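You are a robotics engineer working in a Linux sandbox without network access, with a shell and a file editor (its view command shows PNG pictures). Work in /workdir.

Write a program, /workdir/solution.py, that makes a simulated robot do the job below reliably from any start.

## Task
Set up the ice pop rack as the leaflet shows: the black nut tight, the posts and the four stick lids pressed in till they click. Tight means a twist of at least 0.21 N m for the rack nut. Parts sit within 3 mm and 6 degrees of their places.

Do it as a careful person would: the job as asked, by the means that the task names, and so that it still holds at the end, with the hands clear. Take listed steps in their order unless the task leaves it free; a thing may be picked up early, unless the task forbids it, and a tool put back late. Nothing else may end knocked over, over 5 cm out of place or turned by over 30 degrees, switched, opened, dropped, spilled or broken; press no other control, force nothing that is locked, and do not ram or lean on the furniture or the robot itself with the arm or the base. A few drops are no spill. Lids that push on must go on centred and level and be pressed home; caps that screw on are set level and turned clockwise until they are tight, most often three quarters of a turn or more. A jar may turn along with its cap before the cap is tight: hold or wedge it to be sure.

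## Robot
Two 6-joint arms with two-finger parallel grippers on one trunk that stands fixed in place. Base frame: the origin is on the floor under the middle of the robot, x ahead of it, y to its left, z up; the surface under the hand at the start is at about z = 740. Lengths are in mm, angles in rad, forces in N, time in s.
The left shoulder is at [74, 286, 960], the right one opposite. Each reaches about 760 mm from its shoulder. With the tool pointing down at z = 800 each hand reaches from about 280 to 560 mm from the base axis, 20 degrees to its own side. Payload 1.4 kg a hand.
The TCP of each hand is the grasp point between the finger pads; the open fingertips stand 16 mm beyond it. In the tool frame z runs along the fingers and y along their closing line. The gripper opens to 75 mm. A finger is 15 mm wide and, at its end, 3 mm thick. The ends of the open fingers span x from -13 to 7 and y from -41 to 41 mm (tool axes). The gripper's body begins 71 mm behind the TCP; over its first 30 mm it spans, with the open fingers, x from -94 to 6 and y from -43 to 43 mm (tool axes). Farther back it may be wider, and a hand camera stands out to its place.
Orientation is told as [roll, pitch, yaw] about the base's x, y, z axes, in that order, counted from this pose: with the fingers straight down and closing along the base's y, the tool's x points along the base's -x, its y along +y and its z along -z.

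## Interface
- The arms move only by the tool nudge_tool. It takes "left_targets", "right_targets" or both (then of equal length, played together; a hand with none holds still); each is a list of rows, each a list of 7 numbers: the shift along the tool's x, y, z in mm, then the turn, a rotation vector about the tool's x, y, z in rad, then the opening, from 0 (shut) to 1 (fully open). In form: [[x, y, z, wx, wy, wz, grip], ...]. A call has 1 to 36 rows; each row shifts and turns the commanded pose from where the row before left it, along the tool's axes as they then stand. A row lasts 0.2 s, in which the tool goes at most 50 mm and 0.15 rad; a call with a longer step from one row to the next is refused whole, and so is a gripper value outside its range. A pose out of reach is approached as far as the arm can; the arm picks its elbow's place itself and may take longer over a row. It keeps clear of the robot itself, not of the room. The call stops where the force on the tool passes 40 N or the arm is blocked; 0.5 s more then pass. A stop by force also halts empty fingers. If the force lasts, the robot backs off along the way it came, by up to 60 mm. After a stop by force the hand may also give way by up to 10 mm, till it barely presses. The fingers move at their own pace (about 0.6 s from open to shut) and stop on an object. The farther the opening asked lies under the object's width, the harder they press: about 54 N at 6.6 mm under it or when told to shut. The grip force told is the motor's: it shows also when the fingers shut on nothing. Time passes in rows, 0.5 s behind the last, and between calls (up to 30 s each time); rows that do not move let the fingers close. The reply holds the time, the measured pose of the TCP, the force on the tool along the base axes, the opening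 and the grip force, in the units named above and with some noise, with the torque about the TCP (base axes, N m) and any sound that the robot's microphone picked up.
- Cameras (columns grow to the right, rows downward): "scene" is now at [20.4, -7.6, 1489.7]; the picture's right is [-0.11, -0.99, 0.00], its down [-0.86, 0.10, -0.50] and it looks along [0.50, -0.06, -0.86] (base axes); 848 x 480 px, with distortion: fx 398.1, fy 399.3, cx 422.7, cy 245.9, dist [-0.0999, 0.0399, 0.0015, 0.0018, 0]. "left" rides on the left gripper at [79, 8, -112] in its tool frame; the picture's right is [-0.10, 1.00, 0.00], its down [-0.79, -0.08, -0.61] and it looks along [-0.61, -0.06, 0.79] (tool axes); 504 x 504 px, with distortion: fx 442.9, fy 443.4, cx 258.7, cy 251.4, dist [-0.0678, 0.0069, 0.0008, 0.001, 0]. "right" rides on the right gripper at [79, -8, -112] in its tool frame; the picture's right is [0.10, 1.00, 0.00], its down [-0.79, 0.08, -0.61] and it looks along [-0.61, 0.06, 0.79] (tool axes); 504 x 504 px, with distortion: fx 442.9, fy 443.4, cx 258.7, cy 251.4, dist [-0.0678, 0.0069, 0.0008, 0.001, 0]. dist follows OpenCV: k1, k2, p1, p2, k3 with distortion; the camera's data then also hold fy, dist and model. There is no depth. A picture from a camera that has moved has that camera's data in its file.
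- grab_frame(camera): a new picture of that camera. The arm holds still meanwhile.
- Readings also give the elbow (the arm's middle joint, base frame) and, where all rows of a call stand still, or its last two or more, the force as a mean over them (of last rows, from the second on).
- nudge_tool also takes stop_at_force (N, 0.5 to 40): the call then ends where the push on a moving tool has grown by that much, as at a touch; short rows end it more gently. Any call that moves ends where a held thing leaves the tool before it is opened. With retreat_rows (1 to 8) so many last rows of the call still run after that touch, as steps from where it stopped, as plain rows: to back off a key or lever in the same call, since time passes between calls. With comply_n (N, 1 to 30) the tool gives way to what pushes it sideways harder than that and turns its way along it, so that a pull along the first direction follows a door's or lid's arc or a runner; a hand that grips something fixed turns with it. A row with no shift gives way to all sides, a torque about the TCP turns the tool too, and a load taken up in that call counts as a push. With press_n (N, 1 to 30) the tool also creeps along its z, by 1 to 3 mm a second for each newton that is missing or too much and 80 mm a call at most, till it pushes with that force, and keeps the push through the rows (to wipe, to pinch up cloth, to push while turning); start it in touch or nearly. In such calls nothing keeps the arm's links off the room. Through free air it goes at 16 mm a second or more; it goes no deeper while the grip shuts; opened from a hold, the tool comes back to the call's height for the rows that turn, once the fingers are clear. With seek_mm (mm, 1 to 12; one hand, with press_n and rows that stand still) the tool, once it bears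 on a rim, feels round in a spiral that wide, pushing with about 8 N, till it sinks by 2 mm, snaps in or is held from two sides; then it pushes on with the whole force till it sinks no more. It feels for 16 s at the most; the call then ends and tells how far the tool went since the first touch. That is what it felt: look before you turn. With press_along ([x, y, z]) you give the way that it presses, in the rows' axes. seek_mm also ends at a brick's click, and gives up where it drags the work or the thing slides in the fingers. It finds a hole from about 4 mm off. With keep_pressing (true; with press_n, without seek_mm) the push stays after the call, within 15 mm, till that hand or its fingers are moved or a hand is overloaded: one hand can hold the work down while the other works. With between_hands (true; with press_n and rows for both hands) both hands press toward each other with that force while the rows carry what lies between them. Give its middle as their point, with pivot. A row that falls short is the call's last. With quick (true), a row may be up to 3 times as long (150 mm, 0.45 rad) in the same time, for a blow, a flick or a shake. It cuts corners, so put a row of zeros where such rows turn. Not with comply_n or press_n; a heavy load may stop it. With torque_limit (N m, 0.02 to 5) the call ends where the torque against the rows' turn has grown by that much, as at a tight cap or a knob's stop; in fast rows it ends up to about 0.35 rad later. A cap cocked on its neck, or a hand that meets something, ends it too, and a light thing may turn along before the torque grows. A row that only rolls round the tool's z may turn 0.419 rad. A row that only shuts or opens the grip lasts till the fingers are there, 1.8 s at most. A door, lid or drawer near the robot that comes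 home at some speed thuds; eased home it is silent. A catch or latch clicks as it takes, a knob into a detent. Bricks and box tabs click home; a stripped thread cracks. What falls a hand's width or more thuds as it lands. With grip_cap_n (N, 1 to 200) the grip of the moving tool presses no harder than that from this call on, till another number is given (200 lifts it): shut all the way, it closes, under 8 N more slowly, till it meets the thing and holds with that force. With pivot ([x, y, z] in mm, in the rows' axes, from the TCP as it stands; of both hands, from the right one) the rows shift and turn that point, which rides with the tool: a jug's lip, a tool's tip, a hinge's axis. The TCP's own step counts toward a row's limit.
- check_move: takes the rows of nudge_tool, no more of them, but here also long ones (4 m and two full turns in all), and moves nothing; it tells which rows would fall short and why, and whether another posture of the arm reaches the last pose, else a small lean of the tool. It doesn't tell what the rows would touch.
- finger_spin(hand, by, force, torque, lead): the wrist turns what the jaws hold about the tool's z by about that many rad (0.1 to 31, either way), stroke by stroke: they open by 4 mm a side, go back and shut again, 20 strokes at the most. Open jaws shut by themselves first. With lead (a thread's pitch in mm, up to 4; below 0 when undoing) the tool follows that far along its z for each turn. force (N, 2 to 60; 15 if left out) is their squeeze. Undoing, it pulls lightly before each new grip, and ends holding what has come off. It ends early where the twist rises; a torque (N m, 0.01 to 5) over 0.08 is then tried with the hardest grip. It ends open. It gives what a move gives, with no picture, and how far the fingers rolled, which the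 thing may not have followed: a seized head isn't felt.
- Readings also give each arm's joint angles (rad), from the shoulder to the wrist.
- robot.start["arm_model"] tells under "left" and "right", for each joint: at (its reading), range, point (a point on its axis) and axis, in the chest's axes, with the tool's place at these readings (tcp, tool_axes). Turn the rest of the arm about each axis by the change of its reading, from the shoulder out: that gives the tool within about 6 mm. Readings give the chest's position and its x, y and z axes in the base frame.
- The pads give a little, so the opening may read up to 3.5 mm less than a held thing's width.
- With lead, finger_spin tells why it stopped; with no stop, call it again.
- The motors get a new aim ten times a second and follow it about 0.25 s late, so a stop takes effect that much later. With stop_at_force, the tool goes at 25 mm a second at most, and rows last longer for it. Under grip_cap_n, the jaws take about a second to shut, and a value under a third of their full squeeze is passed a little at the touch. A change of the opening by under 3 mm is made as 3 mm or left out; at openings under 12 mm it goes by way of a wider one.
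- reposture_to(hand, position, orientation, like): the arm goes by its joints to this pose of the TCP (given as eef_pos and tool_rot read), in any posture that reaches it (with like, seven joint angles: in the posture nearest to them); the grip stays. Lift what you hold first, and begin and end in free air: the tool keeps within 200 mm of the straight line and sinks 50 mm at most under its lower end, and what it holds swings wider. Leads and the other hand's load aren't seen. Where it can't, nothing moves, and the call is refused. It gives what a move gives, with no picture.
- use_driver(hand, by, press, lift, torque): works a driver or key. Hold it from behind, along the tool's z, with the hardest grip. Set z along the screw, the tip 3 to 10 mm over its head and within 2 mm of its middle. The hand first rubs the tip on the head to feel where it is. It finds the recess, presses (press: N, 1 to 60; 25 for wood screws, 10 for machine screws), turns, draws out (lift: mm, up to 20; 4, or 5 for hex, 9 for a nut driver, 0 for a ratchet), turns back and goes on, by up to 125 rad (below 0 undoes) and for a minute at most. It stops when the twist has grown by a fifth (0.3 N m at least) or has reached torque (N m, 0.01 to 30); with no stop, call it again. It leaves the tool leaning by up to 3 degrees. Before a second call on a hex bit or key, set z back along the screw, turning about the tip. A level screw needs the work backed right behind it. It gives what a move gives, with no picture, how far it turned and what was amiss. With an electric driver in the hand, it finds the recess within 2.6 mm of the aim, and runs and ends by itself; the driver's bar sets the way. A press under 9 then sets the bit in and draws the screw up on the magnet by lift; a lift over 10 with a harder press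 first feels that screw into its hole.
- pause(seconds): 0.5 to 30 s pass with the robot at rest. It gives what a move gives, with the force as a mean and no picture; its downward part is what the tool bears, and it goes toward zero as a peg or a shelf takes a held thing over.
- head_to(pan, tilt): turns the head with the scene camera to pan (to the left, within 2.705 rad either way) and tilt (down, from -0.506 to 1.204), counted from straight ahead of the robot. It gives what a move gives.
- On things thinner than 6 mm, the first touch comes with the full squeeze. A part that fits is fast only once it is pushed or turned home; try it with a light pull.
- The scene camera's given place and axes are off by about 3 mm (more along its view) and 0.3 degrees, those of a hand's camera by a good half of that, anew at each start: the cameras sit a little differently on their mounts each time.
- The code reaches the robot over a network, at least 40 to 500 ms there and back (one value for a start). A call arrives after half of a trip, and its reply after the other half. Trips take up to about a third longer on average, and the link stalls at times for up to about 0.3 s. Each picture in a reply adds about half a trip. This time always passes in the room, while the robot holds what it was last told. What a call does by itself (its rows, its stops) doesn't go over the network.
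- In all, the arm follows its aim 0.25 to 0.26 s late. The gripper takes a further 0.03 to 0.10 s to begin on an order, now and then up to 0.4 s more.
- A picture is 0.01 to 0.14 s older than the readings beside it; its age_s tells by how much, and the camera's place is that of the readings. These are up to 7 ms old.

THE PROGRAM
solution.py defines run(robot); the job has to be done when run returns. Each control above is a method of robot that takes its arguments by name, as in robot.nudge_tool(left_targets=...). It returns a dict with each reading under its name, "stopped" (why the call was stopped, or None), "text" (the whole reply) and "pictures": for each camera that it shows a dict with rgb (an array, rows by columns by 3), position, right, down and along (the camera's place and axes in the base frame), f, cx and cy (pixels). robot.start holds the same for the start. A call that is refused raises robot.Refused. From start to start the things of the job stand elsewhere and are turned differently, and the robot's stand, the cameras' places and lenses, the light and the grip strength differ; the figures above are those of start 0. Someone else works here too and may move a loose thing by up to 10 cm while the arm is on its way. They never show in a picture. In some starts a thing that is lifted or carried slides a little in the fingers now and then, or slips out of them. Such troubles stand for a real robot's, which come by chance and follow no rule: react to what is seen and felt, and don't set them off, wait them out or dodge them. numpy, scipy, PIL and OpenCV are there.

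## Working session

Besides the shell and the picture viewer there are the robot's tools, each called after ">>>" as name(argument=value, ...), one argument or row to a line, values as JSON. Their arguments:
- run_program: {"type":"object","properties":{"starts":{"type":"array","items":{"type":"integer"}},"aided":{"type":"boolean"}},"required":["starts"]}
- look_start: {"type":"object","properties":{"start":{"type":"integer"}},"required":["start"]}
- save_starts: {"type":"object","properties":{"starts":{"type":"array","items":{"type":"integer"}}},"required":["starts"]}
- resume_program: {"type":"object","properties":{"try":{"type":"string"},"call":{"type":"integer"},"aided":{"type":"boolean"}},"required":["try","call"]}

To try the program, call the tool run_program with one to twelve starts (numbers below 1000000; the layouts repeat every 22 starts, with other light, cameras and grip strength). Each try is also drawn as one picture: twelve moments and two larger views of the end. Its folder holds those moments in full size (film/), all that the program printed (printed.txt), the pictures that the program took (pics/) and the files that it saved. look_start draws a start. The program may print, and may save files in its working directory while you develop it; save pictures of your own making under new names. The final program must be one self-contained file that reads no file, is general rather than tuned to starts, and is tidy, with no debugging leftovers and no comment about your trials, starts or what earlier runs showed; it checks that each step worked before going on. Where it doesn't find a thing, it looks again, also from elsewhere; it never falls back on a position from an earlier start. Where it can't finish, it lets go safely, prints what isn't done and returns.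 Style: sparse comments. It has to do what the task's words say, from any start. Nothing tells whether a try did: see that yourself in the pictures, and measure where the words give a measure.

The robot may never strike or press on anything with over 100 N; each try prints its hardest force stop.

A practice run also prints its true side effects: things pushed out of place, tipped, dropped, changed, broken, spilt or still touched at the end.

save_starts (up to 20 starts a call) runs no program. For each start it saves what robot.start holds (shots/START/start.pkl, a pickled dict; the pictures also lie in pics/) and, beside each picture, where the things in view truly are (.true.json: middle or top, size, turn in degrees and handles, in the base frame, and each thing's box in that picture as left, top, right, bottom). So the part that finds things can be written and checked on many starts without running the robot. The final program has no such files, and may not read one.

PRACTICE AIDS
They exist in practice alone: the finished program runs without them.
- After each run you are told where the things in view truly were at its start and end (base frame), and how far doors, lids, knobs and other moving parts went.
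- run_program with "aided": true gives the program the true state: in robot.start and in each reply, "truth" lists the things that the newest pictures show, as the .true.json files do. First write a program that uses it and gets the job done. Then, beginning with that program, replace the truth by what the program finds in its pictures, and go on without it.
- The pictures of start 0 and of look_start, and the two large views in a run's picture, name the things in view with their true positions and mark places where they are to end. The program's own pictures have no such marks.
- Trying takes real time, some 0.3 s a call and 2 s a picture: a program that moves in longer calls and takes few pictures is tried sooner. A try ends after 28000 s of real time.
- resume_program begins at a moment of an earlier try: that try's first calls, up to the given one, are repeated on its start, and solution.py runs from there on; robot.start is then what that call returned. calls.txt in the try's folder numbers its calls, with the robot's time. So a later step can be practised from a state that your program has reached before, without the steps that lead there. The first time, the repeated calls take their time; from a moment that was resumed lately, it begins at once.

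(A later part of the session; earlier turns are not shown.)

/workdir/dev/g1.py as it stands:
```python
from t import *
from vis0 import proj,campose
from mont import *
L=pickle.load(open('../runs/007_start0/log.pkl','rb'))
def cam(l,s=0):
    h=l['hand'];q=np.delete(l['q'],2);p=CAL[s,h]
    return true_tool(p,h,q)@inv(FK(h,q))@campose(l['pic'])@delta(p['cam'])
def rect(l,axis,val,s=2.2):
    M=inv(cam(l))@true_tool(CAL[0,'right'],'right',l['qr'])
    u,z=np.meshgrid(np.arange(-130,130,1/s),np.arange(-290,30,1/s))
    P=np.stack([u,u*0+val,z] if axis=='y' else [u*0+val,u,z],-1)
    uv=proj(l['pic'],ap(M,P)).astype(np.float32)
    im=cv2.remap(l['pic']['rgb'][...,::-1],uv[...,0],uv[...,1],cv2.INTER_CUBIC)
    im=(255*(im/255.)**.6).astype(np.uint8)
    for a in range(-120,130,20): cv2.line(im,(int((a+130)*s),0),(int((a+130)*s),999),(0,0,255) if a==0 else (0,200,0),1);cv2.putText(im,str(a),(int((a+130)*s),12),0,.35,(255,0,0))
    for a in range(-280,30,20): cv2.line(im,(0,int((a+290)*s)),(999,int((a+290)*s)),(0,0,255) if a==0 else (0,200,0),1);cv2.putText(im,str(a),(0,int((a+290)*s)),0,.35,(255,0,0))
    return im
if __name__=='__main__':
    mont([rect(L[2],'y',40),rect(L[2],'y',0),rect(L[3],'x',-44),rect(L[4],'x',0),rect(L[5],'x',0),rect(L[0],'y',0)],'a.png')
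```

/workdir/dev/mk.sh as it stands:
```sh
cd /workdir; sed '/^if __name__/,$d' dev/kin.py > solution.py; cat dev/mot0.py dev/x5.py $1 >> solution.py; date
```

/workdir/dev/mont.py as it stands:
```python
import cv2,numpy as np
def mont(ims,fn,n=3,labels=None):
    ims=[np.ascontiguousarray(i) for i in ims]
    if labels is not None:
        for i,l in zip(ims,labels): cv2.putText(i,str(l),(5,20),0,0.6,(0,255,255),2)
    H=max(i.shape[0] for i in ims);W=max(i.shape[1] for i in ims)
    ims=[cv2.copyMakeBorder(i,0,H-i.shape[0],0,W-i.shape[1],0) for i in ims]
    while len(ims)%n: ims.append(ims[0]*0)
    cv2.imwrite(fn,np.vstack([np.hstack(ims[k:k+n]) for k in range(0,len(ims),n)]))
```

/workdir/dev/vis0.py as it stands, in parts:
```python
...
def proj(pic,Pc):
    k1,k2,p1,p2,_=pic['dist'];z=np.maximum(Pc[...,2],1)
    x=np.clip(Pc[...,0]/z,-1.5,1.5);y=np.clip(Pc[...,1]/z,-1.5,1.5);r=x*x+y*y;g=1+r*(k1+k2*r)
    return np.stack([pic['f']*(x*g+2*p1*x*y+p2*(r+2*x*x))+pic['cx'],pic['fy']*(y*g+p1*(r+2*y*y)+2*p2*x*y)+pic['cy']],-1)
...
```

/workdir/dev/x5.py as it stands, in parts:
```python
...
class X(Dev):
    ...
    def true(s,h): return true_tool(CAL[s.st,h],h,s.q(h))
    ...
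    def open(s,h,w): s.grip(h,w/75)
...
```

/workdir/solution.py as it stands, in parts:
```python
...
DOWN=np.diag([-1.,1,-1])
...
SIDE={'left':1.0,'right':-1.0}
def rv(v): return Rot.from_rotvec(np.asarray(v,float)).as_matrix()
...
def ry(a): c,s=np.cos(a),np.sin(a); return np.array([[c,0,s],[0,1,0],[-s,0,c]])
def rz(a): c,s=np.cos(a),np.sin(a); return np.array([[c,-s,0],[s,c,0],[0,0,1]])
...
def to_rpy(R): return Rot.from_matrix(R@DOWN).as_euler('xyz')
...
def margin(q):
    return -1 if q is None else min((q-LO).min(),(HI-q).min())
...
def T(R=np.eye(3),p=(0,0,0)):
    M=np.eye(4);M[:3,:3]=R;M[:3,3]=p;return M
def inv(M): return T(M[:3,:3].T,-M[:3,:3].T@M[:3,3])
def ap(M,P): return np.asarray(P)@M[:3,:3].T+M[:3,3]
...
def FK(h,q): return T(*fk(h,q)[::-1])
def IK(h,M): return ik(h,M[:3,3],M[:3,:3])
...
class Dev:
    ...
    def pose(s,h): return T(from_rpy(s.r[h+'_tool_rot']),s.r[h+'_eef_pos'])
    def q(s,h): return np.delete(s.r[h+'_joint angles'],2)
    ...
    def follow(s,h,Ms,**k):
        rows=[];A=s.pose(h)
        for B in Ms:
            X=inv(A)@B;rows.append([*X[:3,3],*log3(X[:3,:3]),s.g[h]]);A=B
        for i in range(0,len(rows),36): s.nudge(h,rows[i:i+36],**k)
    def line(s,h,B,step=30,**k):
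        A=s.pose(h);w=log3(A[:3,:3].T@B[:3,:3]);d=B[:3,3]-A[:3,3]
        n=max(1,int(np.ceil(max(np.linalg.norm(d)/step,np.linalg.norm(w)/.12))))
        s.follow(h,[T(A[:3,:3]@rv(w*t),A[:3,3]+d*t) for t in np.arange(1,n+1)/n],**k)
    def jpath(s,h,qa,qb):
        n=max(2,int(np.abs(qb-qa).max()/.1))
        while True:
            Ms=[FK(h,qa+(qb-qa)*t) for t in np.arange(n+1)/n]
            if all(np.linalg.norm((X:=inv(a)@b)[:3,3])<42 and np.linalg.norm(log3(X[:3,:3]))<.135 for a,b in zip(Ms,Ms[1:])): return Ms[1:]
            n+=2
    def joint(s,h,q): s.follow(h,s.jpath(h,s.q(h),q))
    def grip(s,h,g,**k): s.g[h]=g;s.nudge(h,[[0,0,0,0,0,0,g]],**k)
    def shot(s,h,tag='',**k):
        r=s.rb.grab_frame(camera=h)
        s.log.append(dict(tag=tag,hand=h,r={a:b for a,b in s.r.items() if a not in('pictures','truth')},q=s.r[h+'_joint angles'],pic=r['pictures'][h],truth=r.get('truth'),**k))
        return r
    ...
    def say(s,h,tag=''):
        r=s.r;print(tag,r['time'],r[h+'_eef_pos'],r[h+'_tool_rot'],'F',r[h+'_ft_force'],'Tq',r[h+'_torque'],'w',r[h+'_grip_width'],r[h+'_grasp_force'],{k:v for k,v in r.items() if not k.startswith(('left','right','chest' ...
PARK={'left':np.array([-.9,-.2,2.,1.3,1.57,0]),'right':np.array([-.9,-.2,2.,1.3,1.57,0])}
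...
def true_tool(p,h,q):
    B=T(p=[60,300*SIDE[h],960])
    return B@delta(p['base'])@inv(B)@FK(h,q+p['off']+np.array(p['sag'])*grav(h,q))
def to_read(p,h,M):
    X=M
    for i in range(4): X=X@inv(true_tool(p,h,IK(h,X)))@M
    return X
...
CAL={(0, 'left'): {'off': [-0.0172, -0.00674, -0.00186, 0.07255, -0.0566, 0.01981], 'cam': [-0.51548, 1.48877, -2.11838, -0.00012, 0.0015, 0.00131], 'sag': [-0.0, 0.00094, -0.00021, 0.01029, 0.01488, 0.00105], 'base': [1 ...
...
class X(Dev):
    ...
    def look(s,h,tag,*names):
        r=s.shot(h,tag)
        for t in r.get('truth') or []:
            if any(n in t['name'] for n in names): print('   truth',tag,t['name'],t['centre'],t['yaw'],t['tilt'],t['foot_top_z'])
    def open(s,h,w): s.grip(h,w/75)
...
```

View /workdir/dev/a.png

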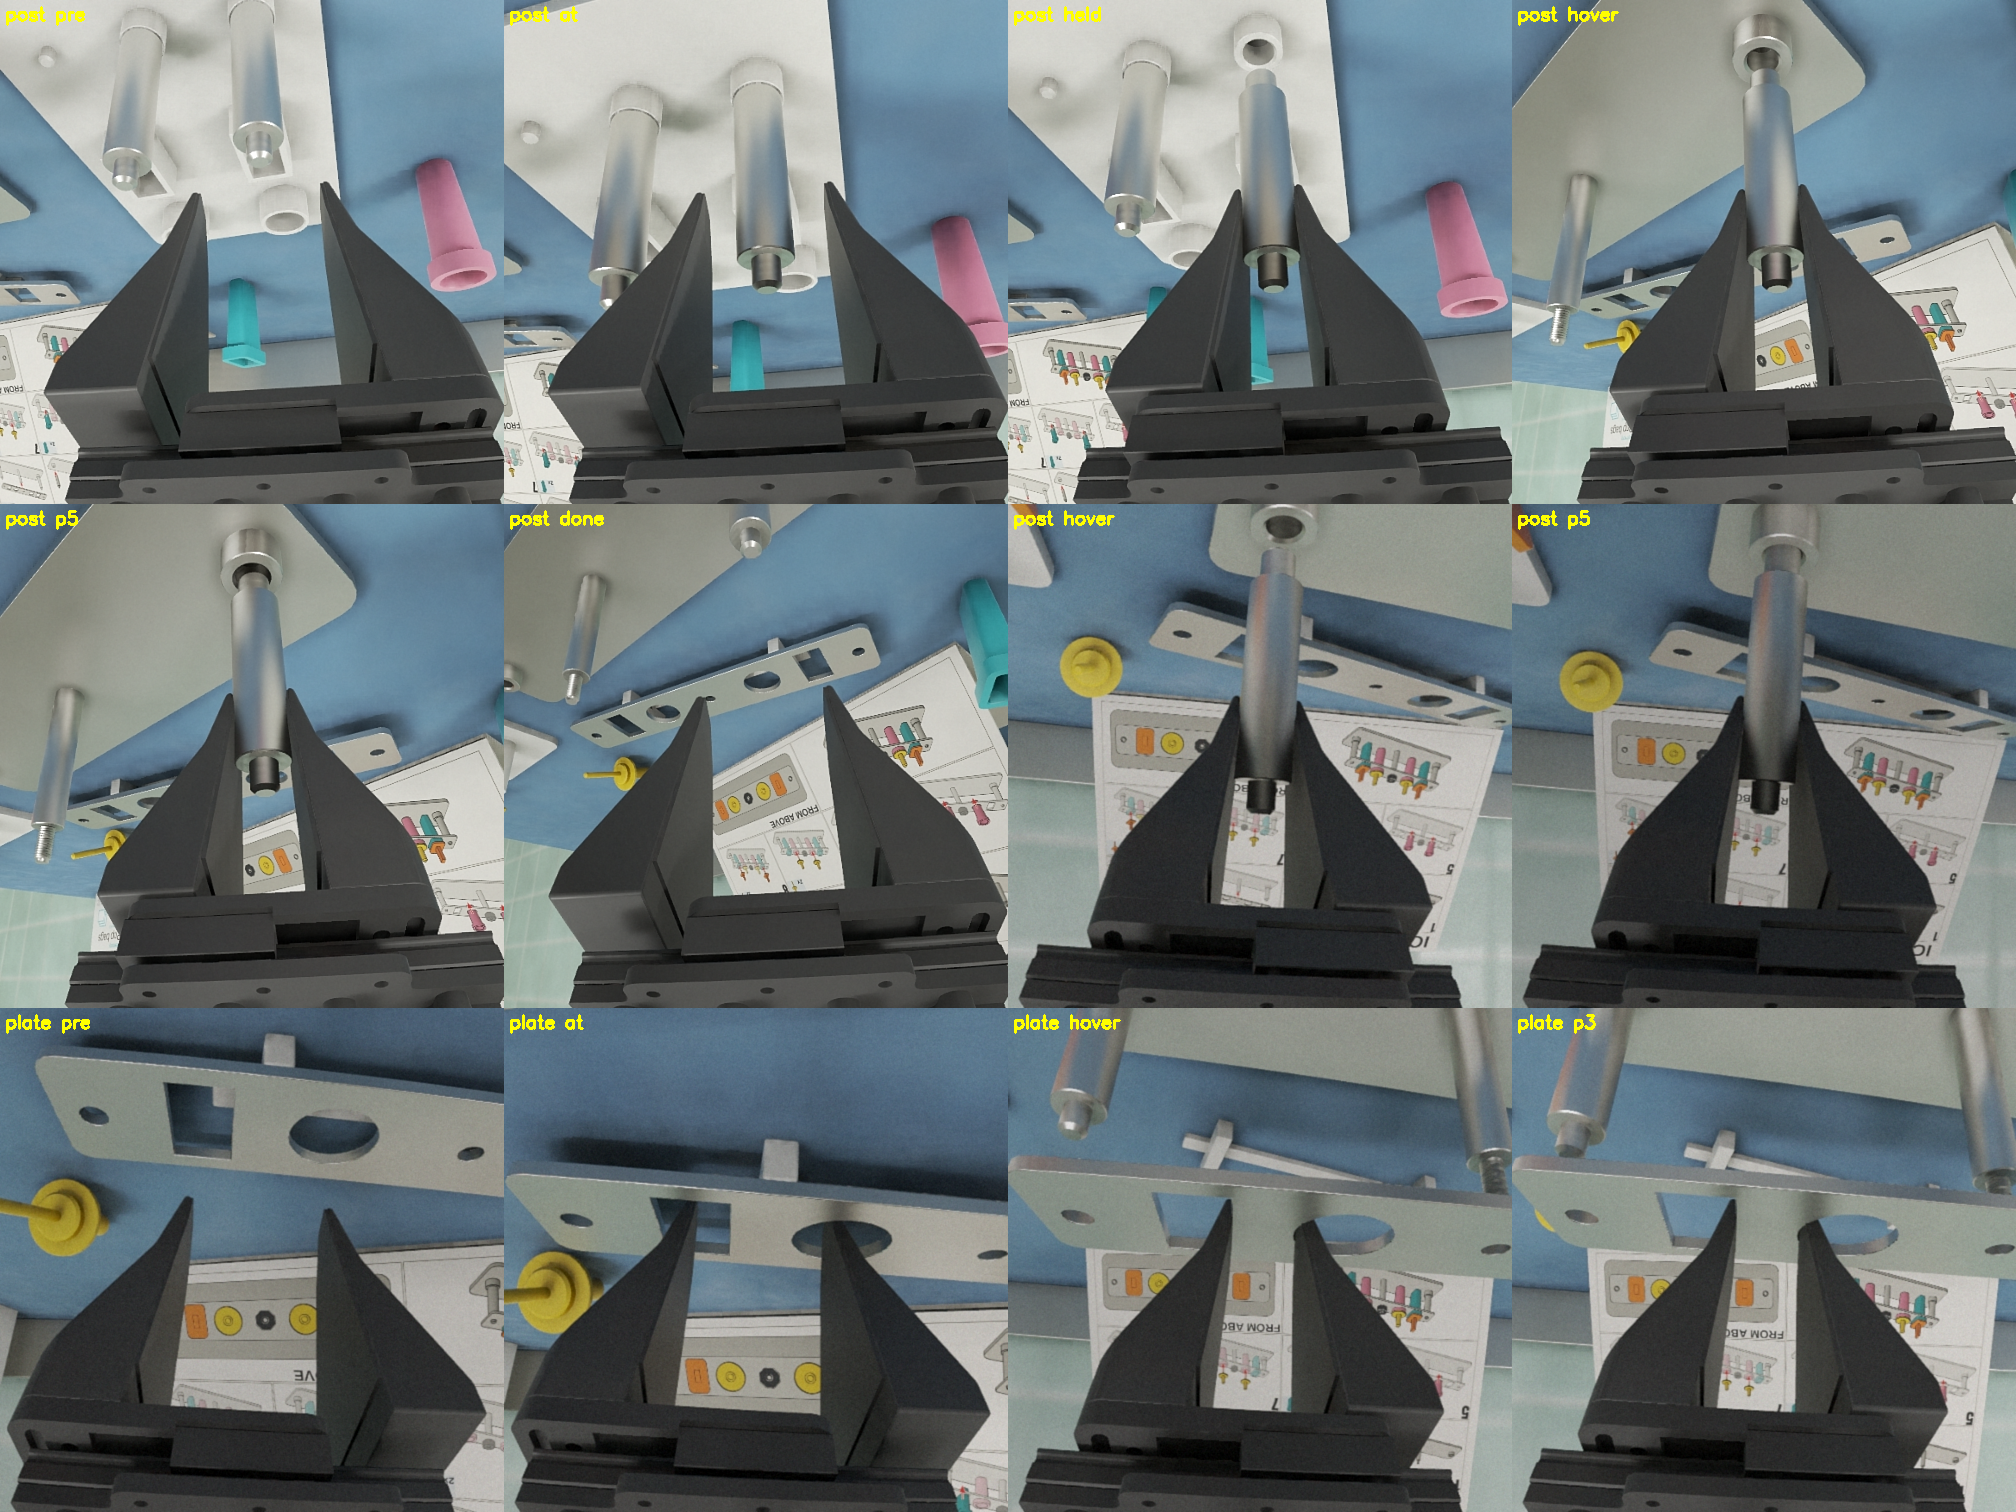

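```bash
cd /workdir
head -12 runs/008_start0/calls.txt | cut -c1-300; python -c "import mujoco" ; pip list 2>/dev/null | head -40; which gcc g++ cc; ls -la --time-style=full-iso runs/006_start*/pics | awk '{print $7,$9}' | sed -n '5p;12p;60p;95p;102p;110p;150p;190p'; ls -la --time-style=full-iso runs/008_start0/pics | awk '{print $7,$9}' | grep png | tr '\n' ' '
```

```text
1 4.0 s nudge_tool
2 7.2 s nudge_tool
3 9.9 s nudge_tool
4 11.1 s nudge_tool
5 11.9 s nudge_tool
6 12.8 s nudge_tool
7 13.6 s nudge_tool
8 13.7 s grab_frame
9 14.8 s nudge_tool
10 15.6 s nudge_tool
11 16.4 s nudge_tool
12 16.5 s grab_frame
00:00:00.000000000 000_left.json
00:00:00.000000000 005_left.png
00:00:00.000000000 070_right.png
00:00:00.000000000 112_right.json
15:44:51.734748727 .
00:00:00.000000000 005_left.json
00:00:00.000000000 056_left.json
00:00:00.000000000 109_right.json
00:00:00.000000000 000_left.png 00:00:00.000000000 000_right.png 00:00:00.000000000 000_scene.png 00:00:00.000000000 010_left.png 00:00:00.000000000 014_left.png 00:00:00.000000000 018_left.png 00:00:00.000000000 026_left.png 00:00:00.000000000 028_left.png 00:00:00.000000000 034_left.png 00:00:00.000000000 038_left.png 00:00:00.000000000 048_right.png 00:00:00.000000000 054_right.png 00:00:00.000000000 057_right.png 00:00:00.000000000 064_right.png 00:00:00.000000000 066_right.png 00:00:00.000000000 072_right.png 00:00:00.000000000 076_right.png 00:00:00.000000000 086_right.png 00:00:00.000000000 092_right.png 00:00:00.000000000 095_right.png 00:00:00.000000000 102_right.png 00:00:00.000000000 105_right.png 00:00:00.000000000 108_right.png 00:00:00.000000000 111_right.png which: no gcc in (/usr/local/sbin:/usr/local/bin:/usr/sbin:/usr/bin:/sbin:/bin)
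which: no g++ in (/usr/local/sbin:/usr/local/bin:/usr/sbin:/usr/bin:/sbin:/bin)
which: no cc in (/usr/local/sbin:/usr/local/bin:/usr/sbin:/usr/bin:/sbin:/bin)
```

```bash
cd /workdir; python -c "import mujoco; print(mujoco.__version__)" 2>&1 | tail -1; python -c "import numba" 2>&1 | tail -1
```

```text
3.10.0
ModuleNotFoundError: No module named 'numba'
```

```bash
cd /workdir; cat > dev/truth.py <<'EOF'
import json,glob
def truth(s):
    out={}
    for f in glob.glob(f'/workdir/shots/{s}/pics/*.true.json'):
        for t in json.load(open(f))['things']: out[t['name'],tuple(t['centre'])]=t
    return sorted(out.values(),key=lambda t:t['name'])
EOF
cd dev; python - <<'EOF'
from truth import *
import pickle
for s in range(20):
    print(s,'; '.join(f"{''.join(w[0] for w in t['name'].split()[:-1])+t['name'].split()[-1][:3]} {t['centre'][0]:.0f},{t['centre'][1]:.0f},{t['centre'][2]-740:.0f} {t['yaw']:.0f}"+(f"/{t['tilt']}" if t['tilt'] else '') for t in truth(s) if 'rest' not in t['name']))
L=pickle.load(open('../runs/006_start1/log.pkl','rb'))
print({(t['name'],tuple(t['centre']),t['yaw'],t['tilt']) for l in L for t in (l['truth'] or [])})
EOF
for g in osmesa egl; do MUJOCO_GL=$g python -c "
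import mujoco
m=mujoco.MjModel.from_xml_string('<mujoco><worldbody><geom size=\"1\"/></worldbody></mujoco>');r=mujoco.Renderer(m,100,100);print('ok')" 2>&1 | tail -1; done
```

```text
0 fpmol 623,93,44 -115; fslid 403,-340,26 90/115; fslid 268,-371,18 10/107; lboa 425,-415,33 -90; mboa 425,215,15 -90; mpla 564,-135,16 -105; rbas 420,-100,53 -90; rnut 300,-69,11 -73; rpos 345,265,53 -90; rpos 345,215,53 -90; rpmol 316,114,44 -27; rpmol 506,364,44 -160; rslid 514,-555,23 -112/110
1 fpmol 623,214,44 -77; fpmol 381,386,44 171; fslid 545,-239,18 146/107; fslid 336,-265,18 61/107; lboa 425,-365,33 -90; mboa 425,265,15 -90; mpla 555,-50,16 -90; rbas 420,-50,53 -90; rnut 310,414,11 39; rpos 345,315,53 -90; rpos 345,265,53 -90; rpmol 292,161,44 -115; rpmol 441,392,44 92; rslid 260,-248,23 -77/110
2 fpmol 450,154,44 -160; fpmol 548,411,44 -99; fslid 448,-286,18 161/107; fslid 577,-471,18 27/107; lboa 491,-375,33 -80; mboa 425,265,15 -90; mpla 559,-5,16 -94; rbas 420,-50,53 -90; rnut 420,396,11 149; rpos 345,315,53 -90; rpos 345,265,53 -90; rpmol 293,175,44 78; rpmol 299,16,44 -139; rslid 631,-383,17 14/73; rslid 400,-489,22 -180/110
3 fpmol 493,371,52 -103; fpmol 256,-96,44 -115; fslid 298,-486,18 -170/107; fslid 270,-172,18 178/107; lboa 375,-365,33 -90; mboa 395,313,15 -94; mpla 477,-75,16 -89; rbas 370,-50,53 -90; rnut 231,273,11 13; rpos 318,369,53 -94; rpos 315,319,53 -94; rpmol 452,160,44 -85; rpmol 269,128,44 107; rslid 389,-271,21 -140/98; rslid 567,-304,23 -55/110
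4 fpmol 330,-7,44 -96; fpmol 536,312,52 -151; fslid 649,-65,18 -30/107; fslid 570,-9,20 -180/99; lboa 475,-265,33 -90; mboa 416,329,15 -88; mpla 605,50,16 -90; rbas 470,50,53 -90; rnut 350,152,11 -133; rpos 335,377,53 -88; rpos 337,327,53 -88; rpmol 422,499,44 75; rpmol 574,463,44 26; rslid 320,-110,22 96/110; rslid 613,-261,23 165/110
5 fpmol 379,408,44 83; fpmol 430,111,12 64/85; fslid 348,-143,19 165/114; fslid 486,-480,18 -177/107; lboa 510,-345,33 -122; mpla 675,-36,16 -90; rbas 520,-50,53 -90; rnut 420,166,11 -18; rpos 526,297,53 -93; rpos 523,248,53 -93; rpmol 723,301,52 -76; rpmol 475,427,44 140; rslid 402,-102,23 -83/110; rslid 459,-296,30 -37/100
6 fpmol 555,234,44 -103; fpmol 384,160,19 99/82; fslid 555,-265,18 158/107; fslid 296,-375,18 -82/107; iprlea 755,34,133 -93; lboa 417,-331,33 -89; mboa 385,297,15 -88; mpla 539,-13,16 -89; rbas 420,0,53 -90; rpos 303,343,53 -88; rpos 305,293,53 -88; rpmol 368,371,52 2; rpmol 277,20,44 93; rslid 570,-206,22 -13/110; rslid 343,-224,22 77/110
7 fpmol 462,161,44 173; fpmol 630,97,44 -84; fslid 612,-179,18 116/107; fslid 506,-195,19 -157/80; lboa 494,-368,33 -94; mboa 467,300,15 -105; mpla 555,-50,16 -90; rbas 420,-50,53 -90; rnut 265,109,11 -74; rpos 403,370,53 -105; rpos 390,321,53 -105; rpmol 271,235,44 -179; rpmol 282,25,44 28; rslid 244,-234,23 -173/110; rslid 337,-390,23 173/110
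8 fpmol 505,374,52 120; fpmol 497,159,44 -15; fslid 327,-462,18 161/107; fslid 346,-318,18 46/107; lboa 466,-407,33 -94; mboa 504,294,15 -81; mpla 617,-3,16 -92; rbas 470,-50,53 -90; rnut 467,229,19 -100; rpos 418,331,53 -81; rpos 425,282,53 -81; rpmol 364,70,44 -153; rpmol 323,328,44 43; rslid 618,-208,22 135/110
9 fpmol 385,306,44 64; fpmol 570,101,44 169; fslid 259,-262,18 -172/107; fslid 297,-439,22 163/109; lboa 406,-421,33 -93; mboa 375,165,15 -90; mpla 555,-115,16 -93; rbas 370,-150,53 -90; rnut 267,18,11 123; rpos 295,215,53 -90; rpos 295,165,53 -90; rpmol 260,-105,44 -98; rpmol 257,293,44 -165; rslid 481,-284,23 139/110; rslid 288,-623,23 -110/110
10 fpmol 211,356,44 -163; fpmol 455,264,44 85; fslid 512,-337,18 87/107; fslid 361,-363,25 31/100; lboa 370,-308,33 -87; mboa 393,413,15 -100; mpla 501,44,16 -92; rbas 370,50,53 -90; rnut 227,201,11 -89; rpos 323,476,53 -100; rpos 314,427,53 -100; rpmol 469,404,52 36; rpmol 439,546,17 137/85; rslid 516,-178,22 124/110; rslid 204,-187,23 -140/110
11 fpmol 572,278,44 8; fpmol 352,415,44 159; fslid 283,-463,18 -79/107; fslid 419,-432,18 -162/107; lboa 308,-347,33 -90; mboa 375,265,15 -90; mpla 497,-43,16 -89; rbas 370,-50,53 -90; rnut 290,425,11 109; rpos 295,315,53 -90; rpos 295,265,53 -90; rpmol 540,179,44 159; rpmol 213,309,44 86; rslid 334,-363,31 16/106; rslid 493,-236,23 -116/110
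12 fpmol 463,304,44 72; fpmol 595,49,44 -155; fslid 256,-355,18 -141/107; fslid 472,-630,18 -23/107; iprlea 756,-207,133 -91; lboa 406,-514,33 -91; mboa 425,165,15 -90; mpla 543,-202,16 -91; rbas 420,-150,53 -90; rnut 274,-158,11 152; rpos 345,215,53 -90; rpos 345,165,53 -90; rpmol 661,157,44 -174; rpmol 264,86,44 -172; rslid 525,-436,22 -110/110
13 fpmol 256,-68,44 -43; fpmol 194,182,12 -39/85; fslid 416,-367,17 -50/96; fslid 241,-325,18 -109/107; lboa 375,-465,33 -90; mboa 404,145,15 -100; mpla 494,-132,16 -84; rbas 370,-150,53 -90; rnut 249,335,11 -111; rpos 334,208,53 -100; rpos 325,158,53 -100; rpmol 467,290,44 97; rpmol 218,12,44 53; rslid 262,-166,23 -135/110; rslid 500,-187,32 18/98
14 fpmol 428,352,44 168; fpmol 218,344,44 -63; fslid 247,-469,18 -86/107; fslid 437,-298,18 67/107; lboa 375,-415,33 -90; mboa 466,198,15 -94; mpla 505,-100,16 -90; rbas 370,-100,53 -90; rnut 470,91,14 -1/90; rpos 390,254,53 -94; rpos 386,204,53 -94; rpmol 249,-35,44 164; rpmol 266,69,44 137; rslid 511,-375,23 101/110; rslid 243,-350,23 118/110
15 fpmol 361,247,52 7; fpmol 624,168,44 98; fslid 338,-39,18 99/107; fslid 600,-249,18 -106/107; lboa 435,-314,33 -84; mboa 475,315,15 -90; mpla 637,-61,16 -102; rbas 470,0,53 -90; rnut 729,386,11 74; rpos 395,365,53 -90; rpos 395,315,53 -90; rpmol 301,313,44 168; rpmol 512,387,52 88; rslid 552,-376,22 -36/110
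16 fpmol 252,460,44 -62; fpmol 297,183,44 -124; fslid 593,-50,18 -76/107; fslid 258,-225,18 -170/109; lboa 561,-284,33 -104; mboa 425,365,15 -90; mpla 527,29,16 -88; rbas 420,50,53 -90; rnut 495,481,11 -47; rpos 345,415,53 -90; rpos 345,365,53 -90; rpmol 399,476,44 86; rpmol 567,242,44 -161; rslid 265,-46,23 169/110; rslid 584,-438,22 -44/110
17 fpmol 248,534,44 120; fpmol 623,243,44 60; fslid 216,-266,18 137/107; fslid 197,26,18 115/107; lboa 361,-265,33 -75; mboa 372,374,15 -91; mpla 485,59,16 -91; rbas 370,50,53 -90; rnut 225,182,11 -31; rpos 293,426,53 -91; rpos 292,376,53 -91; rpmol 552,267,44 125; rpmol 394,265,44 92; rslid 418,-355,17 -81/73; rslid 553,-48,22 -172/110
18 fpmol 276,-68,44 -136; fpmol 291,98,44 -143; fslid 570,-315,18 2/107; fslid 258,-263,18 35/107; lboa 435,-373,33 -91; mboa 425,215,15 -90; mpla 538,-84,16 -83; rbas 420,-100,53 -90; rnut 260,196,11 -24; rpos 345,265,53 -90; rpos 345,215,53 -90; rpmol 381,348,44 -121; rslid 632,-188,22 -67/110; rslid 253,-440,23 -127/110
19 fpmol 618,202,44 -60; fpmol 499,125,16 23/84; fslid 289,-442,17 -7/96; fslid 393,-496,18 -32/107; lboa 435,-394,33 -103; mboa 425,265,15 -90; mpla 568,-76,16 -90; rbas 420,-50,53 -90; rpos 345,315,53 -90; rpos 345,265,53 -90; rpmol 257,256,44 2; rpmol 435,381,44 -70; rslid 560,-466,22 117/110; rslid 569,-407,22 -34/110
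{('round stick lid', (432.0, -484.0, 763.0), -157.0, 110), ('ice pop rack leaflet', (798.0, 66.0, 873.0), -86.0, 0), ('flat pop mold', (623.0, 214.0, 784.0), -77.0, 0), ('lid board', (425.0, -365.0, 773.0), -90.0, 0), ('flat stick lid', (545.0, -239.0, 758.0), 146.0, 107), ('flat pop mold', (381.0, 386.0, 784.0), 171.0, 0), ('round stick lid', (260.0, -248.0, 763.0), -77.0, 110), ('flat stick lid', (336.0, -265.0, 758.0), 61.0, 107), ('rack nut', (310.0, 414.0, 751.0), 39.0, 0), ('mold board', (425.0, 265.0, 755.0), -90.0, 0), ('plate rest', (555.0, -50.0, 747.0), -90.0, 0), ('mold plate', (555.0, -50.0, 756.0), -90.0, 0), ('round pop mold', (441.0, 392.0, 784.0), 92.0, 0), ('round pop mold', (292.0, 161.0, 784.0), -115.0, 0), ('rack post', (345.0, 315.0, 793.0), -90.0, 0), ('rack base', (420.0, -50.0, 793.0), -90.0, 0), ('rack post', (345.0, 265.0, 793.0), -90.0, 0)}
AttributeError: 'NoneType' object has no attribute 'glGetError'
AttributeError: 'NoneType' object has no attribute 'eglQueryString'
```

```bash
cd /workdir; cat > dev/x5.py <<'EOF'
import time
def gp(p,phi,th): return T(rz(phi)@ry(-th)@DOWN,p)
class X(Dev):
    def __init__(s,robot,st):
        super().__init__(robot);s.st=st;s.C={};s.mv=[];s.t0=time.time();s.tr={}
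        for h in SIDE:
            s.joint0(h,PARK[h]);M=FK(h,PARK[h])
            s.r=robot.reposture_to(hand=h,position=[float(v) for v in M[:3,3]],orientation=[float(v) for v in to_rpy(M[:3,:3])]);s.C[h]=M
        print('wall',s.t0)
    def joint0(s,h,q): s.follow(h,s.jpath(h,s.q(h),q))
    def nudge(s,h,rows,**k):
        r=super().nudge(h,rows,**k)
        if h in s.C:
            for w in rows: s.C[h]=s.C[h]@T(rv(w[3:6]),w[:3])
            if 'measured one' in r['text']: s.C[h]=s.pose(h)
            s.mv.append(dict(h=h,C=s.C[h].copy(),M=s.pose(h),rows=np.array(rows),k=k,r={a:b for a,b in r.items() if a not in('pictures','truth')}))
        if 'heard' in r['text']: print('   ',[l for l in r['text'].split('\n') if 'heard' in l])
        return r
    def true(s,h): return true_tool(CAL[s.st,h],h,s.q(h))
    def rd(s,h,M): return to_read(CAL[s.st,h],h,M)
    def rep(s,h,tag):
        M=s.true(h);r=s.r
        print(tag,'t',r['time'],'p',M[:3,3],'cmd-meas',s.C[h][:3,3]-s.pose(h)[:3,3],'F',r[h+'_ft_force'],'Tq',r[h+'_torque'],'w',r[h+'_grip_width'],r[h+'_grasp_force'])
    def go(s,h,M,fix=1,step=25,**k):
        B=s.rd(h,M);s.line(h,B,step,**k)
        for i in range(fix):
            if np.linalg.norm((inv(s.pose(h))@B)[:3,3])<.7: break
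            s.line(h,B)
    def rel(s,h,d,n=1,**k):
        v=s.true(h)[:3,:3].T@d/n;s.nudge(h,[[*v,0,0,0,s.g[h]]]*n,**k)
    def fly(s,h,M): s.joint(h,IK(h,s.rd(h,M)))
    def look(s,h,tag,*names):
        r=s.shot(h,tag)
        for t in r.get('truth') or []:
            s.tr[t['name']]=t
            if any(n in t['name'] for n in names): print('   truth',tag,t['name'],t['centre'],t['yaw'],t['tilt'],t['foot_top_z'])
    def open(s,h,w,**k): s.grip(h,w/75,**k)
    def push(s,h,zend,fmax,step=2,snap=True):
        for i in range(18):
            s.rel(h,[0,0,-step]);s.rep(h,'  push')
            if s.r[h+'_ft_force'][2]>fmax or (snap and 'snap' in s.r['text']) or s.true(h)[2,3]<zend or s.r['stopped']: break
    def relax(s,h):
        f=s.r[h+'_ft_force'][2]
        for i in range(6):
            if s.r[h+'_ft_force'][2]<4: break
            s.rel(h,[0,0,max(1.5,s.r[h+'_ft_force'][2]/4)]);s.rep(h,'  relax')
    def park(s,h): s.joint(h,np.r_[s.q(h)[0],PARK[h][1:]]);s.joint(h,PARK[h])
    def base(s):
        t=s.tr['rack base'];return T(rz(np.radians(t['yaw'])),[*t['centre'][:2],740])
    def save(s): super().save();pickle.dump(s.mv,open('mv.pkl','wb'));print('wall',time.time()-s.t0,'sim',s.r['time'])
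def up(M,d): return T(p=[0,0,d])@M
def best(h,fn,cands):
    sc=[min(margin(IK(h,M)) for M in fn(*c)) for c in cands];i=int(np.argmax(sc));print('best',h,np.array(cands[i]),sc[i]);return fn(*cands[i])
def az(h,p): return np.arctan2(p[1]-300*SIDE[h],p[0]-60)
EOF
cat > dev/exp6.py <<'EOF'
D=np.radians
def job(d,st):
    by=-100+50*st;rng=np.random.default_rng(0)
    d.tr['rack base']=dict(yaw=-90,centre=[420,by,0])
    for h,src,x,th in (('left',(345,by+365),-142,.45),('right',(345,by+315),142,.75+.15*st)):
        dst=ap(d.base(),[x,0,75]);A=gp([*src,815],az(h,src),th);B=gp(dst,az(h,dst),th)
        d.g[h]=40/75;d.fly(h,up(A,110));d.go(h,up(A,45),0)
        for i in range(12 if (h=='left')==(st==0) else 0): d.nudge(h,[[*rng.normal(0,1.5,3),*rng.normal(0,.005,3),d.g[h]]])
        d.go(h,A);d.open(h,0);d.go(h,up(A,30),0,15)
        d.go(h,up(A,120),0);d.fly(h,up(B,120));d.go(h,up(B,18),2);d.rep(h,'hover');d.look(h,'post hover','base')
        d.rel(h,[0,0,-8],2);d.push(h,800,30);d.relax(h);d.open(h,40);d.rep(h,'opened');d.go(h,up(B,45),0);d.look(h,'post done','post','base');d.go(h,up(B,110),0)
        if h=='left': d.park(h)
    h='right'
    P=T(rz(D(-105)),(564,-135,756.5)) if st==0 else T(rz(D(-90)),(555,-50,756.5));Q=d.base()@T(p=[0,0,91.5])
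    G=T(rz(np.pi/2)@ry(-.55)@DOWN,(79.5,-5,9.5));A=P@G;B=Q@G
    d.g[h]=44/75;d.go(h,up(B,90),0);d.fly(h,up(A,150));d.go(h,up(A,30));d.go(h,A,step=10)
    d.open(h,0);d.go(h,up(A,30),0,10);d.go(h,up(A,125),0);d.go(h,up(B,50),0);d.go(h,up(B,22),2);d.rep(h,'hover');d.look(h,'plate hover','plate','base')
    d.push(h,B[2,3]+12,5,3);d.look(h,'plate mid','mold plate','base')
    d.push(h,B[2,3]-2,8,3);d.look(h,'plate low','mold plate','base');d.relax(h)
    d.open(h,44);d.rep(h,'opened');d.go(h,up(B,60),0);d.look(h,'plate done','mold plate','base')
    if d.tr['mold plate']['centre'][2]>834: return
    h,nut=('right',(300,-69)) if st==0 else ('left',(310,414))
    if h=='left': d.park('right')
    dst=ap(d.base(),[0,0,94+22]);A=gp([*nut,762],az(h,nut),0);B=gp(dst,az(h,dst),0)
    d.g[h]=50/75;d.fly(h,up(A,140));d.go(h,up(A,40));d.look(h,'nut pre','nut');d.go(h,A,step=10);d.open(h,0);d.rep(h,'grasped')
    d.go(h,up(A,130),0);d.fly(h,up(B,40));d.go(h,up(B,18),2);d.look(h,'nut hover','nut','base')
    d.push(h,B[2,3]-2,5,2);d.look(h,'nut on','nut')
    for i in range(5):
        d.r=d.rb.finger_spin(hand=h,by=3.0 if i==0 else 9.,force=15,torque=.3,lead=1.25);d.C[h]=d.pose(h);txt=d.r['text']
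        print('SPIN',[l for l in txt.split('\n') if not l.startswith(('left','right','chest','head'))]);d.rep(h,'spun');d.look(h,'nut spun','nut','base')
        if 'torque' in str(d.r['stopped']) or 'twist' in str(d.r['stopped']) or 'tight' in str(d.r['stopped']): break
    d.g[h]=50/75;d.go(h,up(d.true(h),50),0)
    if h=='right': d.park(h)
    h='left'
    if st==0:
        src=(316,114);dst=ap(d.base(),[54,0,94+12-7]);A=gp([*src,821],az(h,src),.6);B=gp(dst,az(h,dst),.6)
    else:
        M=T(rz(D(171)),(381,386,821));N=d.base()@T(p=[103,0,99])
        A,B=best(h,lambda a,b,t:(M@gp([0,0,0],a*np.pi/2,t),N@gp([0,0,0],(a+2*b)*np.pi/2,t)),[(a,b,t) for a in range(4) for b in range(2) for t in (.3,.6,.75,.9)])
    d.g[h]=70/75;d.fly(h,up(A,130));d.go(h,up(A,40));d.look(h,'mold pre','mold');d.go(h,A,step=15);d.open(h,0);d.rep(h,'grasped')
    d.go(h,up(A,130),0);d.fly(h,up(B,110));d.go(h,up(B,84),2);d.look(h,'mold hover','pop mold')
    d.go(h,up(B,20),0,10);d.rep(h,'mold in');d.push(h,B[2,3]-3,5,3);d.look(h,'mold low','pop mold');d.relax(h);d.open(h,62);d.go(h,up(B,60),0);d.look(h,'mold done','pop mold','base')
    d.park(h);h='right'
    def lg(flip,th): return T(ry(D(-110 if st==0 else -107)),(0,0,29))@gp([0,0,0],np.pi*(1-flip),th*(1-2*flip))@T(p=[0,0,-11])
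    N=d.base()@T(p=[54 if st==0 else 103,0,94+12.3-7.2])
    L=T(rz(D(-125))@ry(D(110)),(514,-555,763)) if st==0 else T(rz(D(61))@ry(D(107)),(336,-265,758))
    G,A,B=None,*best(h,lambda f,t,a:(L@lg(f,t),N@T(rz(a))@lg(f,t)),[(f,t,a) for f in (0,1) for t in (.7,) for a in (np.arange(24)*np.pi/12 if st==0 else (0,np.pi))])
    d.g[h]=40/75;d.fly(h,up(A,160));d.go(h,up(A,40));d.look(h,'lid pre','lid');d.go(h,A,step=10);d.rep(h,'at');d.open(h,0);d.rep(h,'grasped')
    d.go(h,up(A,30),0,10);d.look(h,'lid held','stick');d.go(h,up(A,190),0);d.fly(h,up(B,75));d.look(h,'lid over','stick');d.go(h,up(B,12),2,12);d.look(h,'lid hover','stick','pop mold')
    d.push(h,B[2,3]-8,30);d.look(h,'lid pressed','stick','pop mold','base');d.relax(h);d.open(h,40);d.go(h,up(B,50),0);d.look(h,'lid done','stick','pop mold','base')
def run(robot):
    st=int([t for t in robot.start['truth'] if t['name']=='rack base'][0]['centre'][1]>-70)
    d=X(robot,st)
    try: job(d,st)
    finally: d.save()
EOF
sh dev/mk.sh dev/exp6.py; python - <<'EOF'
from solution import *
for st in (0,1):
    by=-100+50*st;base=T(rz(D(-90)),(420,by,740))
    for h,src,x,th in (('left',(345,by+365),-142,.45),('right',(345,by+315),142,.75+.15*st)):
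        dst=ap(base,[x,0,75]);A=gp([*src,815],az(h,src),th);B=gp(dst,az(h,dst),th)
        print([round(margin(IK(h,to_read(CAL[st,h],h,up(M,z)))),2) for M in (A,B) for z in (0,120)])
    h,nut=('right',(300,-69)) if st==0 else ('left',(310,414))
    dst=ap(base,[0,0,94+22]);A=gp([*nut,762],az(h,nut),0);B=gp(dst,az(h,dst),0)
    print('nut',[round(margin(IK(h,M)),2) for M in (A,up(A,140),B,up(B,50))], [round(margin(IK(h,B@T(rz(a)))),2) for a in np.arange(-2,2.1,.5)])
    h='left'
    if st==0:
        src=(316,114);dst=ap(base,[54,0,94+12-7]);A=gp([*src,821],az(h,src),.6);B=gp(dst,az(h,dst),.6)
    else:
        M=T(rz(D(171)),(381,386,821));N=base@T(p=[103,0,99])
        A,B=best(h,lambda a,b,t:(M@gp([0,0,0],a*np.pi/2,t),N@gp([0,0,0],(a+2*b)*np.pi/2,t)),[(a,b,t) for a in range(4) for b in range(2) for t in (.3,.6,.75,.9)])
    print('mold',[round(margin(IK(h,M)),2) for M in (A,up(A,140),B,up(B,110))])
    h='right'
    def lg(flip,th): return T(ry(D(-110 if st==0 else -107)),(0,0,29))@gp([0,0,0],np.pi*(1-flip),th*(1-2*flip))@T(p=[0,0,-11])
    N=base@T(p=[54 if st==0 else 103,0,94+12.3-7.2])
    for L in ([T(rz(D(-125))@ry(D(110)),(514,-555,763)),T(rz(D(-15))@ry(D(110)),(596,-332,763))] if st==0 else [T(rz(D(61))@ry(D(107)),(336,-265,758)),T(rz(D(146))@ry(D(107)),(545,-239,758))]):
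        A,B=best(h,lambda f,t,a:(L@lg(f,t),N@T(rz(a))@lg(f,t)),[(f,t,a) for f in (0,1) for t in (.7,) for a in (np.arange(24)*np.pi/12 if st==0 else (0,np.pi))])
        print('lid',[round(margin(IK(h,M)),2) for M in (A,up(A,190),B,up(B,75))]);print(np.c_[A[:3],B[:3]])
EOF
```

```text
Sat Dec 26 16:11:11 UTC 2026
[np.float64(0.51), np.float64(0.85), np.float64(1.21), np.float64(0.85)]
[np.float64(1.14), np.float64(0.93), np.float64(0.61), np.float64(0.86)]
nut [np.float64(0.91), np.float64(0.43), np.float64(0.4), np.float64(0.22)] [np.float64(0.16), np.float64(0.51), np.float64(0.46), np.float64(0.42), np.float64(0.4), np.float64(0.42), np.float64(0.46), np.float64(0.51), np.float64(0.16)]
mold [np.float64(0.53), np.float64(0.9), np.float64(1.02), np.float64(0.57)]
best right [0.   0.7  0.79] 0.2266841699013662
lid [np.float64(0.23), -1, np.float64(0.32), np.float64(0.32)]
[[  -0.44   -0.82    0.37  494.3     0.24   -0.71    0.66  412.7 ]
 [  -0.63    0.57    0.53 -583.13   -0.24   -0.71   -0.66 -146.7 ]
 [  -0.64   -0.     -0.76  761.49    0.94   -0.     -0.34  871.88]]
best right [0.  0.7 0. ] -1
lid [-1, -1, -1, -1]
[[   0.74   -0.26   -0.62  629.17   -0.     -1.      0.    420.  ]
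 [  -0.2    -0.97    0.17 -340.89   -0.34   -0.     -0.94 -143.67]
 [  -0.64   -0.     -0.76  761.49    0.94   -0.     -0.34  871.88]]
[np.float64(0.57), np.float64(0.84), np.float64(1.14), np.float64(0.8)]
[np.float64(1.05), np.float64(0.95), np.float64(0.5), np.float64(0.72)]
nut [np.float64(0.92), np.float64(0.51), -1, -1] [np.float64(0.14), np.float64(0.14), -1, -1, -1, -1, -1, np.float64(0.14), np.float64(0.14)]
best left [3.   1.   0.75] 0.7266479647838733
mold [np.float64(0.73), np.float64(0.51), np.float64(0.79), -1]
best right [1.   0.7  3.14] 0.284721492589713
lid [np.float64(0.28), np.float64(-0.23), np.float64(0.37), np.float64(0.37)]
[[  -0.37   -0.87   -0.31  352.88   -0.     -1.      0.    420.  ]
 [  -0.67    0.48   -0.56 -234.55   -0.39    0.      0.92 -163.12]
 [   0.64    0.     -0.76  757.93   -0.92    0.     -0.39  872.42]]
best right [0.   0.7  3.14] 0.37816849155941534
lid [np.float64(1.01), np.float64(0.82), np.float64(0.38), np.float64(0.38)]
[[  -0.63    0.56    0.53  516.13    0.      1.     -0.    420.  ]
 [   0.43    0.83   -0.36 -219.53    0.39   -0.      0.92 -163.12]
 [  -0.64   -0.     -0.76  757.93    0.92   -0.     -0.39  872.42]]
```

```bash
cd /workdir; python - <<'EOF'
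s=open('dev/exp6.py').read()
s=s.replace("A=gp([*nut,762],az(h,nut),0);B=gp(dst,az(h,dst),0)","A=gp([*nut,762],az(h,nut),.5*st);B=gp(dst,az(h,dst),.5*st)")
s=s.replace("""    for i in range(5):
        d.r=d.rb.finger_spin""","""    if st:
        d.relax(h);d.open(h,50);d.go(h,up(B,60),0);d.look(h,'nut left','nut');d.park(h);h='right'
        B=gp([*d.tr['rack nut']['centre'][:2],d.tr['rack nut']['centre'][2]+10],az(h,dst),0);d.g[h]=50/75;d.fly(h,up(B,40));d.go(h,B,2);d.look(h,'nut at','nut')
    for i in range(5):
        d.r=d.rb.finger_spin""")
s=s.replace("A,B=best(h,lambda a,b,t:(M@gp([0,0,0],a*np.pi/2,t),N@gp([0,0,0],(a+2*b)*np.pi/2,t)),","A,B,_=best(h,lambda a,b,t:(M@gp([0,0,0],a*np.pi/2,t),N@gp([0,0,0],(a+2*b)*np.pi/2,t),up(N,115)@gp([0,0,0],(a+2*b)*np.pi/2,t)),")
s=s.replace("T(rz(D(61))@ry(D(107)),(336,-265,758))","T(rz(D(146))@ry(D(107)),(545,-239,758))")
s=s.replace("d.fly(h,up(A,160));d.go(h,up(A,40))","d.fly(h,up(A,90+50*st));d.go(h,up(A,40))").replace("d.go(h,up(A,190),0)","d.go(h,up(A,90+90*st),0)")
open('dev/exp6.py','w').write(s)
EOF
sh dev/mk.sh dev/exp6.py; python - <<'EOF'
from solution import *
base=T(rz(D(-90)),(420,-50,740));h='left'
M=T(rz(D(171)),(381,386,821));N=base@T(p=[103,0,99])
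A,B,_=best(h,lambda a,b,t:(M@gp([0,0,0],a*np.pi/2,t),N@gp([0,0,0],(a+2*b)*np.pi/2,t),up(N,115)@gp([0,0,0],(a+2*b)*np.pi/2,t)),[(a,b,t) for a in range(4) for b in range(2) for t in (.3,.6,.75,.9)])
print(A,B,[round(margin(IK(h,to_read(CAL[1,h],h,M))),2) for M in (A,up(A,130),B,up(B,110))])
dst=ap(base,[0,0,116])
print([round(margin(IK(h,to_read(CAL[1,h],h,up(gp(dst,az(h,dst),t),z)))),2) for z in (0,60) for h,t in (('left',.5),('right',0))])
h='right';L=T(rz(D(-125))@ry(D(110)),(514,-555,763));A=L@T(ry(D(-110)),(0,0,29))@gp([0,0,0],np.pi,.7)@T(p=[0,0,-11])
print([round(margin(IK(h,to_read(CAL[0,h],h,up(A,z)))),2) for z in (0,60,90)])
EOF
```

```text
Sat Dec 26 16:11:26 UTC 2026
best left [3.  1.  0.9] 0.6099811342821189
[[ -0.1   -0.99   0.12 381.  ]
 [ -0.61   0.16   0.77 386.  ]
 [ -0.78   0.    -0.62 821.  ]
 [  0.     0.     0.     1.  ]] [[  -0.62    0.      0.78  420.  ]
 [   0.      1.     -0.   -153.  ]
 [  -0.78    0.     -0.62  839.  ]
 [   0.      0.      0.      1.  ]] [np.float64(0.65), np.float64(0.57), np.float64(0.82), np.float64(0.63)]
[np.float64(1.01), np.float64(0.22), np.float64(0.8), np.float64(-0.04)]Traceback (most recent call last):
  File "<stdin>", line 9, in <module>
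  File "/workdir/solution.py", line 98, in to_read
    for i in range(4): X=X@inv(true_tool(p,h,IK(h,X)))@M
                               ~~~~~~~~~^^^^^^^^^^^^^
  File "/workdir/solution.py", line 95, in true_tool
    return B@delta(p['base'])@inv(B)@FK(h,q+p['off']+np.array(p['sag'])*grav(h,q))
                                          ~^~~~~~~~~
TypeError: unsupported operand type(s) for +: 'NoneType' and 'list'
```

```bash
cd /workdir; python - <<'EOF'
from solution import *
h='right';L=T(rz(D(-125))@ry(D(110)),(514,-555,763))
for th in (.7,.8):
  A=L@T(ry(D(-110)),(0,0,29))@gp([0,0,0],np.pi,th)@T(p=[0,0,-11])
  for z in (0,30,50,70):
    try: print(th,z,round(margin(IK(h,to_read(CAL[0,h],h,up(A,z)))),2),IK(h,to_read(CAL[0,h],h,up(A,z))))
    except Exception: print(z,'no')
EOF
```

```text
0 no
30 no
50 no
70 no
0 no
30 no
50 no
70 no
```

```bash
cd /workdir; python - <<'EOF'
from solution import *
h='right'
def mg(M):
    try: return round(margin(IK(h,to_read(CAL[0,h],h,M))),2)
    except Exception: return -1
for L in (T(rz(D(-125))@ry(D(110)),(514,-555,763)),T(rz(D(-15))@ry(D(110)),(596,-332,763))):
 for flip in (0,1):
  for th in (.3,.5,.7,.85):
    A=L@T(ry(D(-110)),(0,0,29))@gp([0,0,0],np.pi*(1-flip),th*(1-2*flip))@T(p=[0,0,-11])
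    print(flip,th,[float(mg(up(A,z))) for z in (0,30,60,100)])
EOF
cd dev; python - <<'EOF'
from g1 import *
L=pickle.load(open('../runs/006_start1/log.pkl','rb'))
ims=[]
for c in ((260,-248,763),(432,-484,763)):
  k=[]
  for l in L:
    M=inv(cam(l,1));P=ap(M,c);uv=proj(l['pic'],P)
    if P[2]>0 and 60<uv[0]<440 and 30<uv[1]<260: k.append((P[2],l))
  for _,l in sorted(k,key=lambda a:a[0])[:2]:
    u,v=np.meshgrid(np.arange(80,-80,-.4),np.arange(80,-80,-.4))
    uv=proj(l['pic'],ap(inv(cam(l,1)),np.stack([v,u,u*0],-1)+c)).astype(np.float32)
    ims.append(cv2.remap(l['pic']['rgb'][...,::-1],uv[...,0],uv[...,1],cv2.INTER_CUBIC));print(c,cam(l,1)[:3,3])
mont(ims,'a.png',4)
EOF
```

```text
0 0.3 [0.22, 0.1, -1.0, -1.0]
0 0.5 [0.18, 0.05, -1.0, -1.0]
0 0.7 [-1.0, -1.0, -1.0, -1.0]
0 0.85 [-1.0, -1.0, -1.0, -1.0]
1 0.3 [-1.0, -1.0, -1.0, -1.0]
1 0.5 [-1.0, -1.0, -1.0, -1.0]
1 0.7 [-1.0, -1.0, -1.0, -1.0]
1 0.85 [-1.0, -1.0, -1.0, -1.0]
0 0.3 [-1.0, -1.0, -1.0, -1.0]
0 0.5 [-1.0, -1.0, -1.0, -1.0]
0 0.7 [-1.0, -1.0, -1.0, -1.0]
0 0.85 [-1.0, -1.0, -1.0, -1.0]
1 0.3 [-1.0, -1.0, -1.0, -1.0]
1 0.5 [-1.0, -1.0, -1.0, -1.0]
1 0.7 [-1.0, -1.0, -1.0, -1.0]
1 0.85 [-1.0, -1.0, -1.0, -1.0]
(432, -484, 763) [ 339.76 -223.74 1036.22]
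(432, -484, 763) [ 318.49 -328.33 1121.9 ]
```

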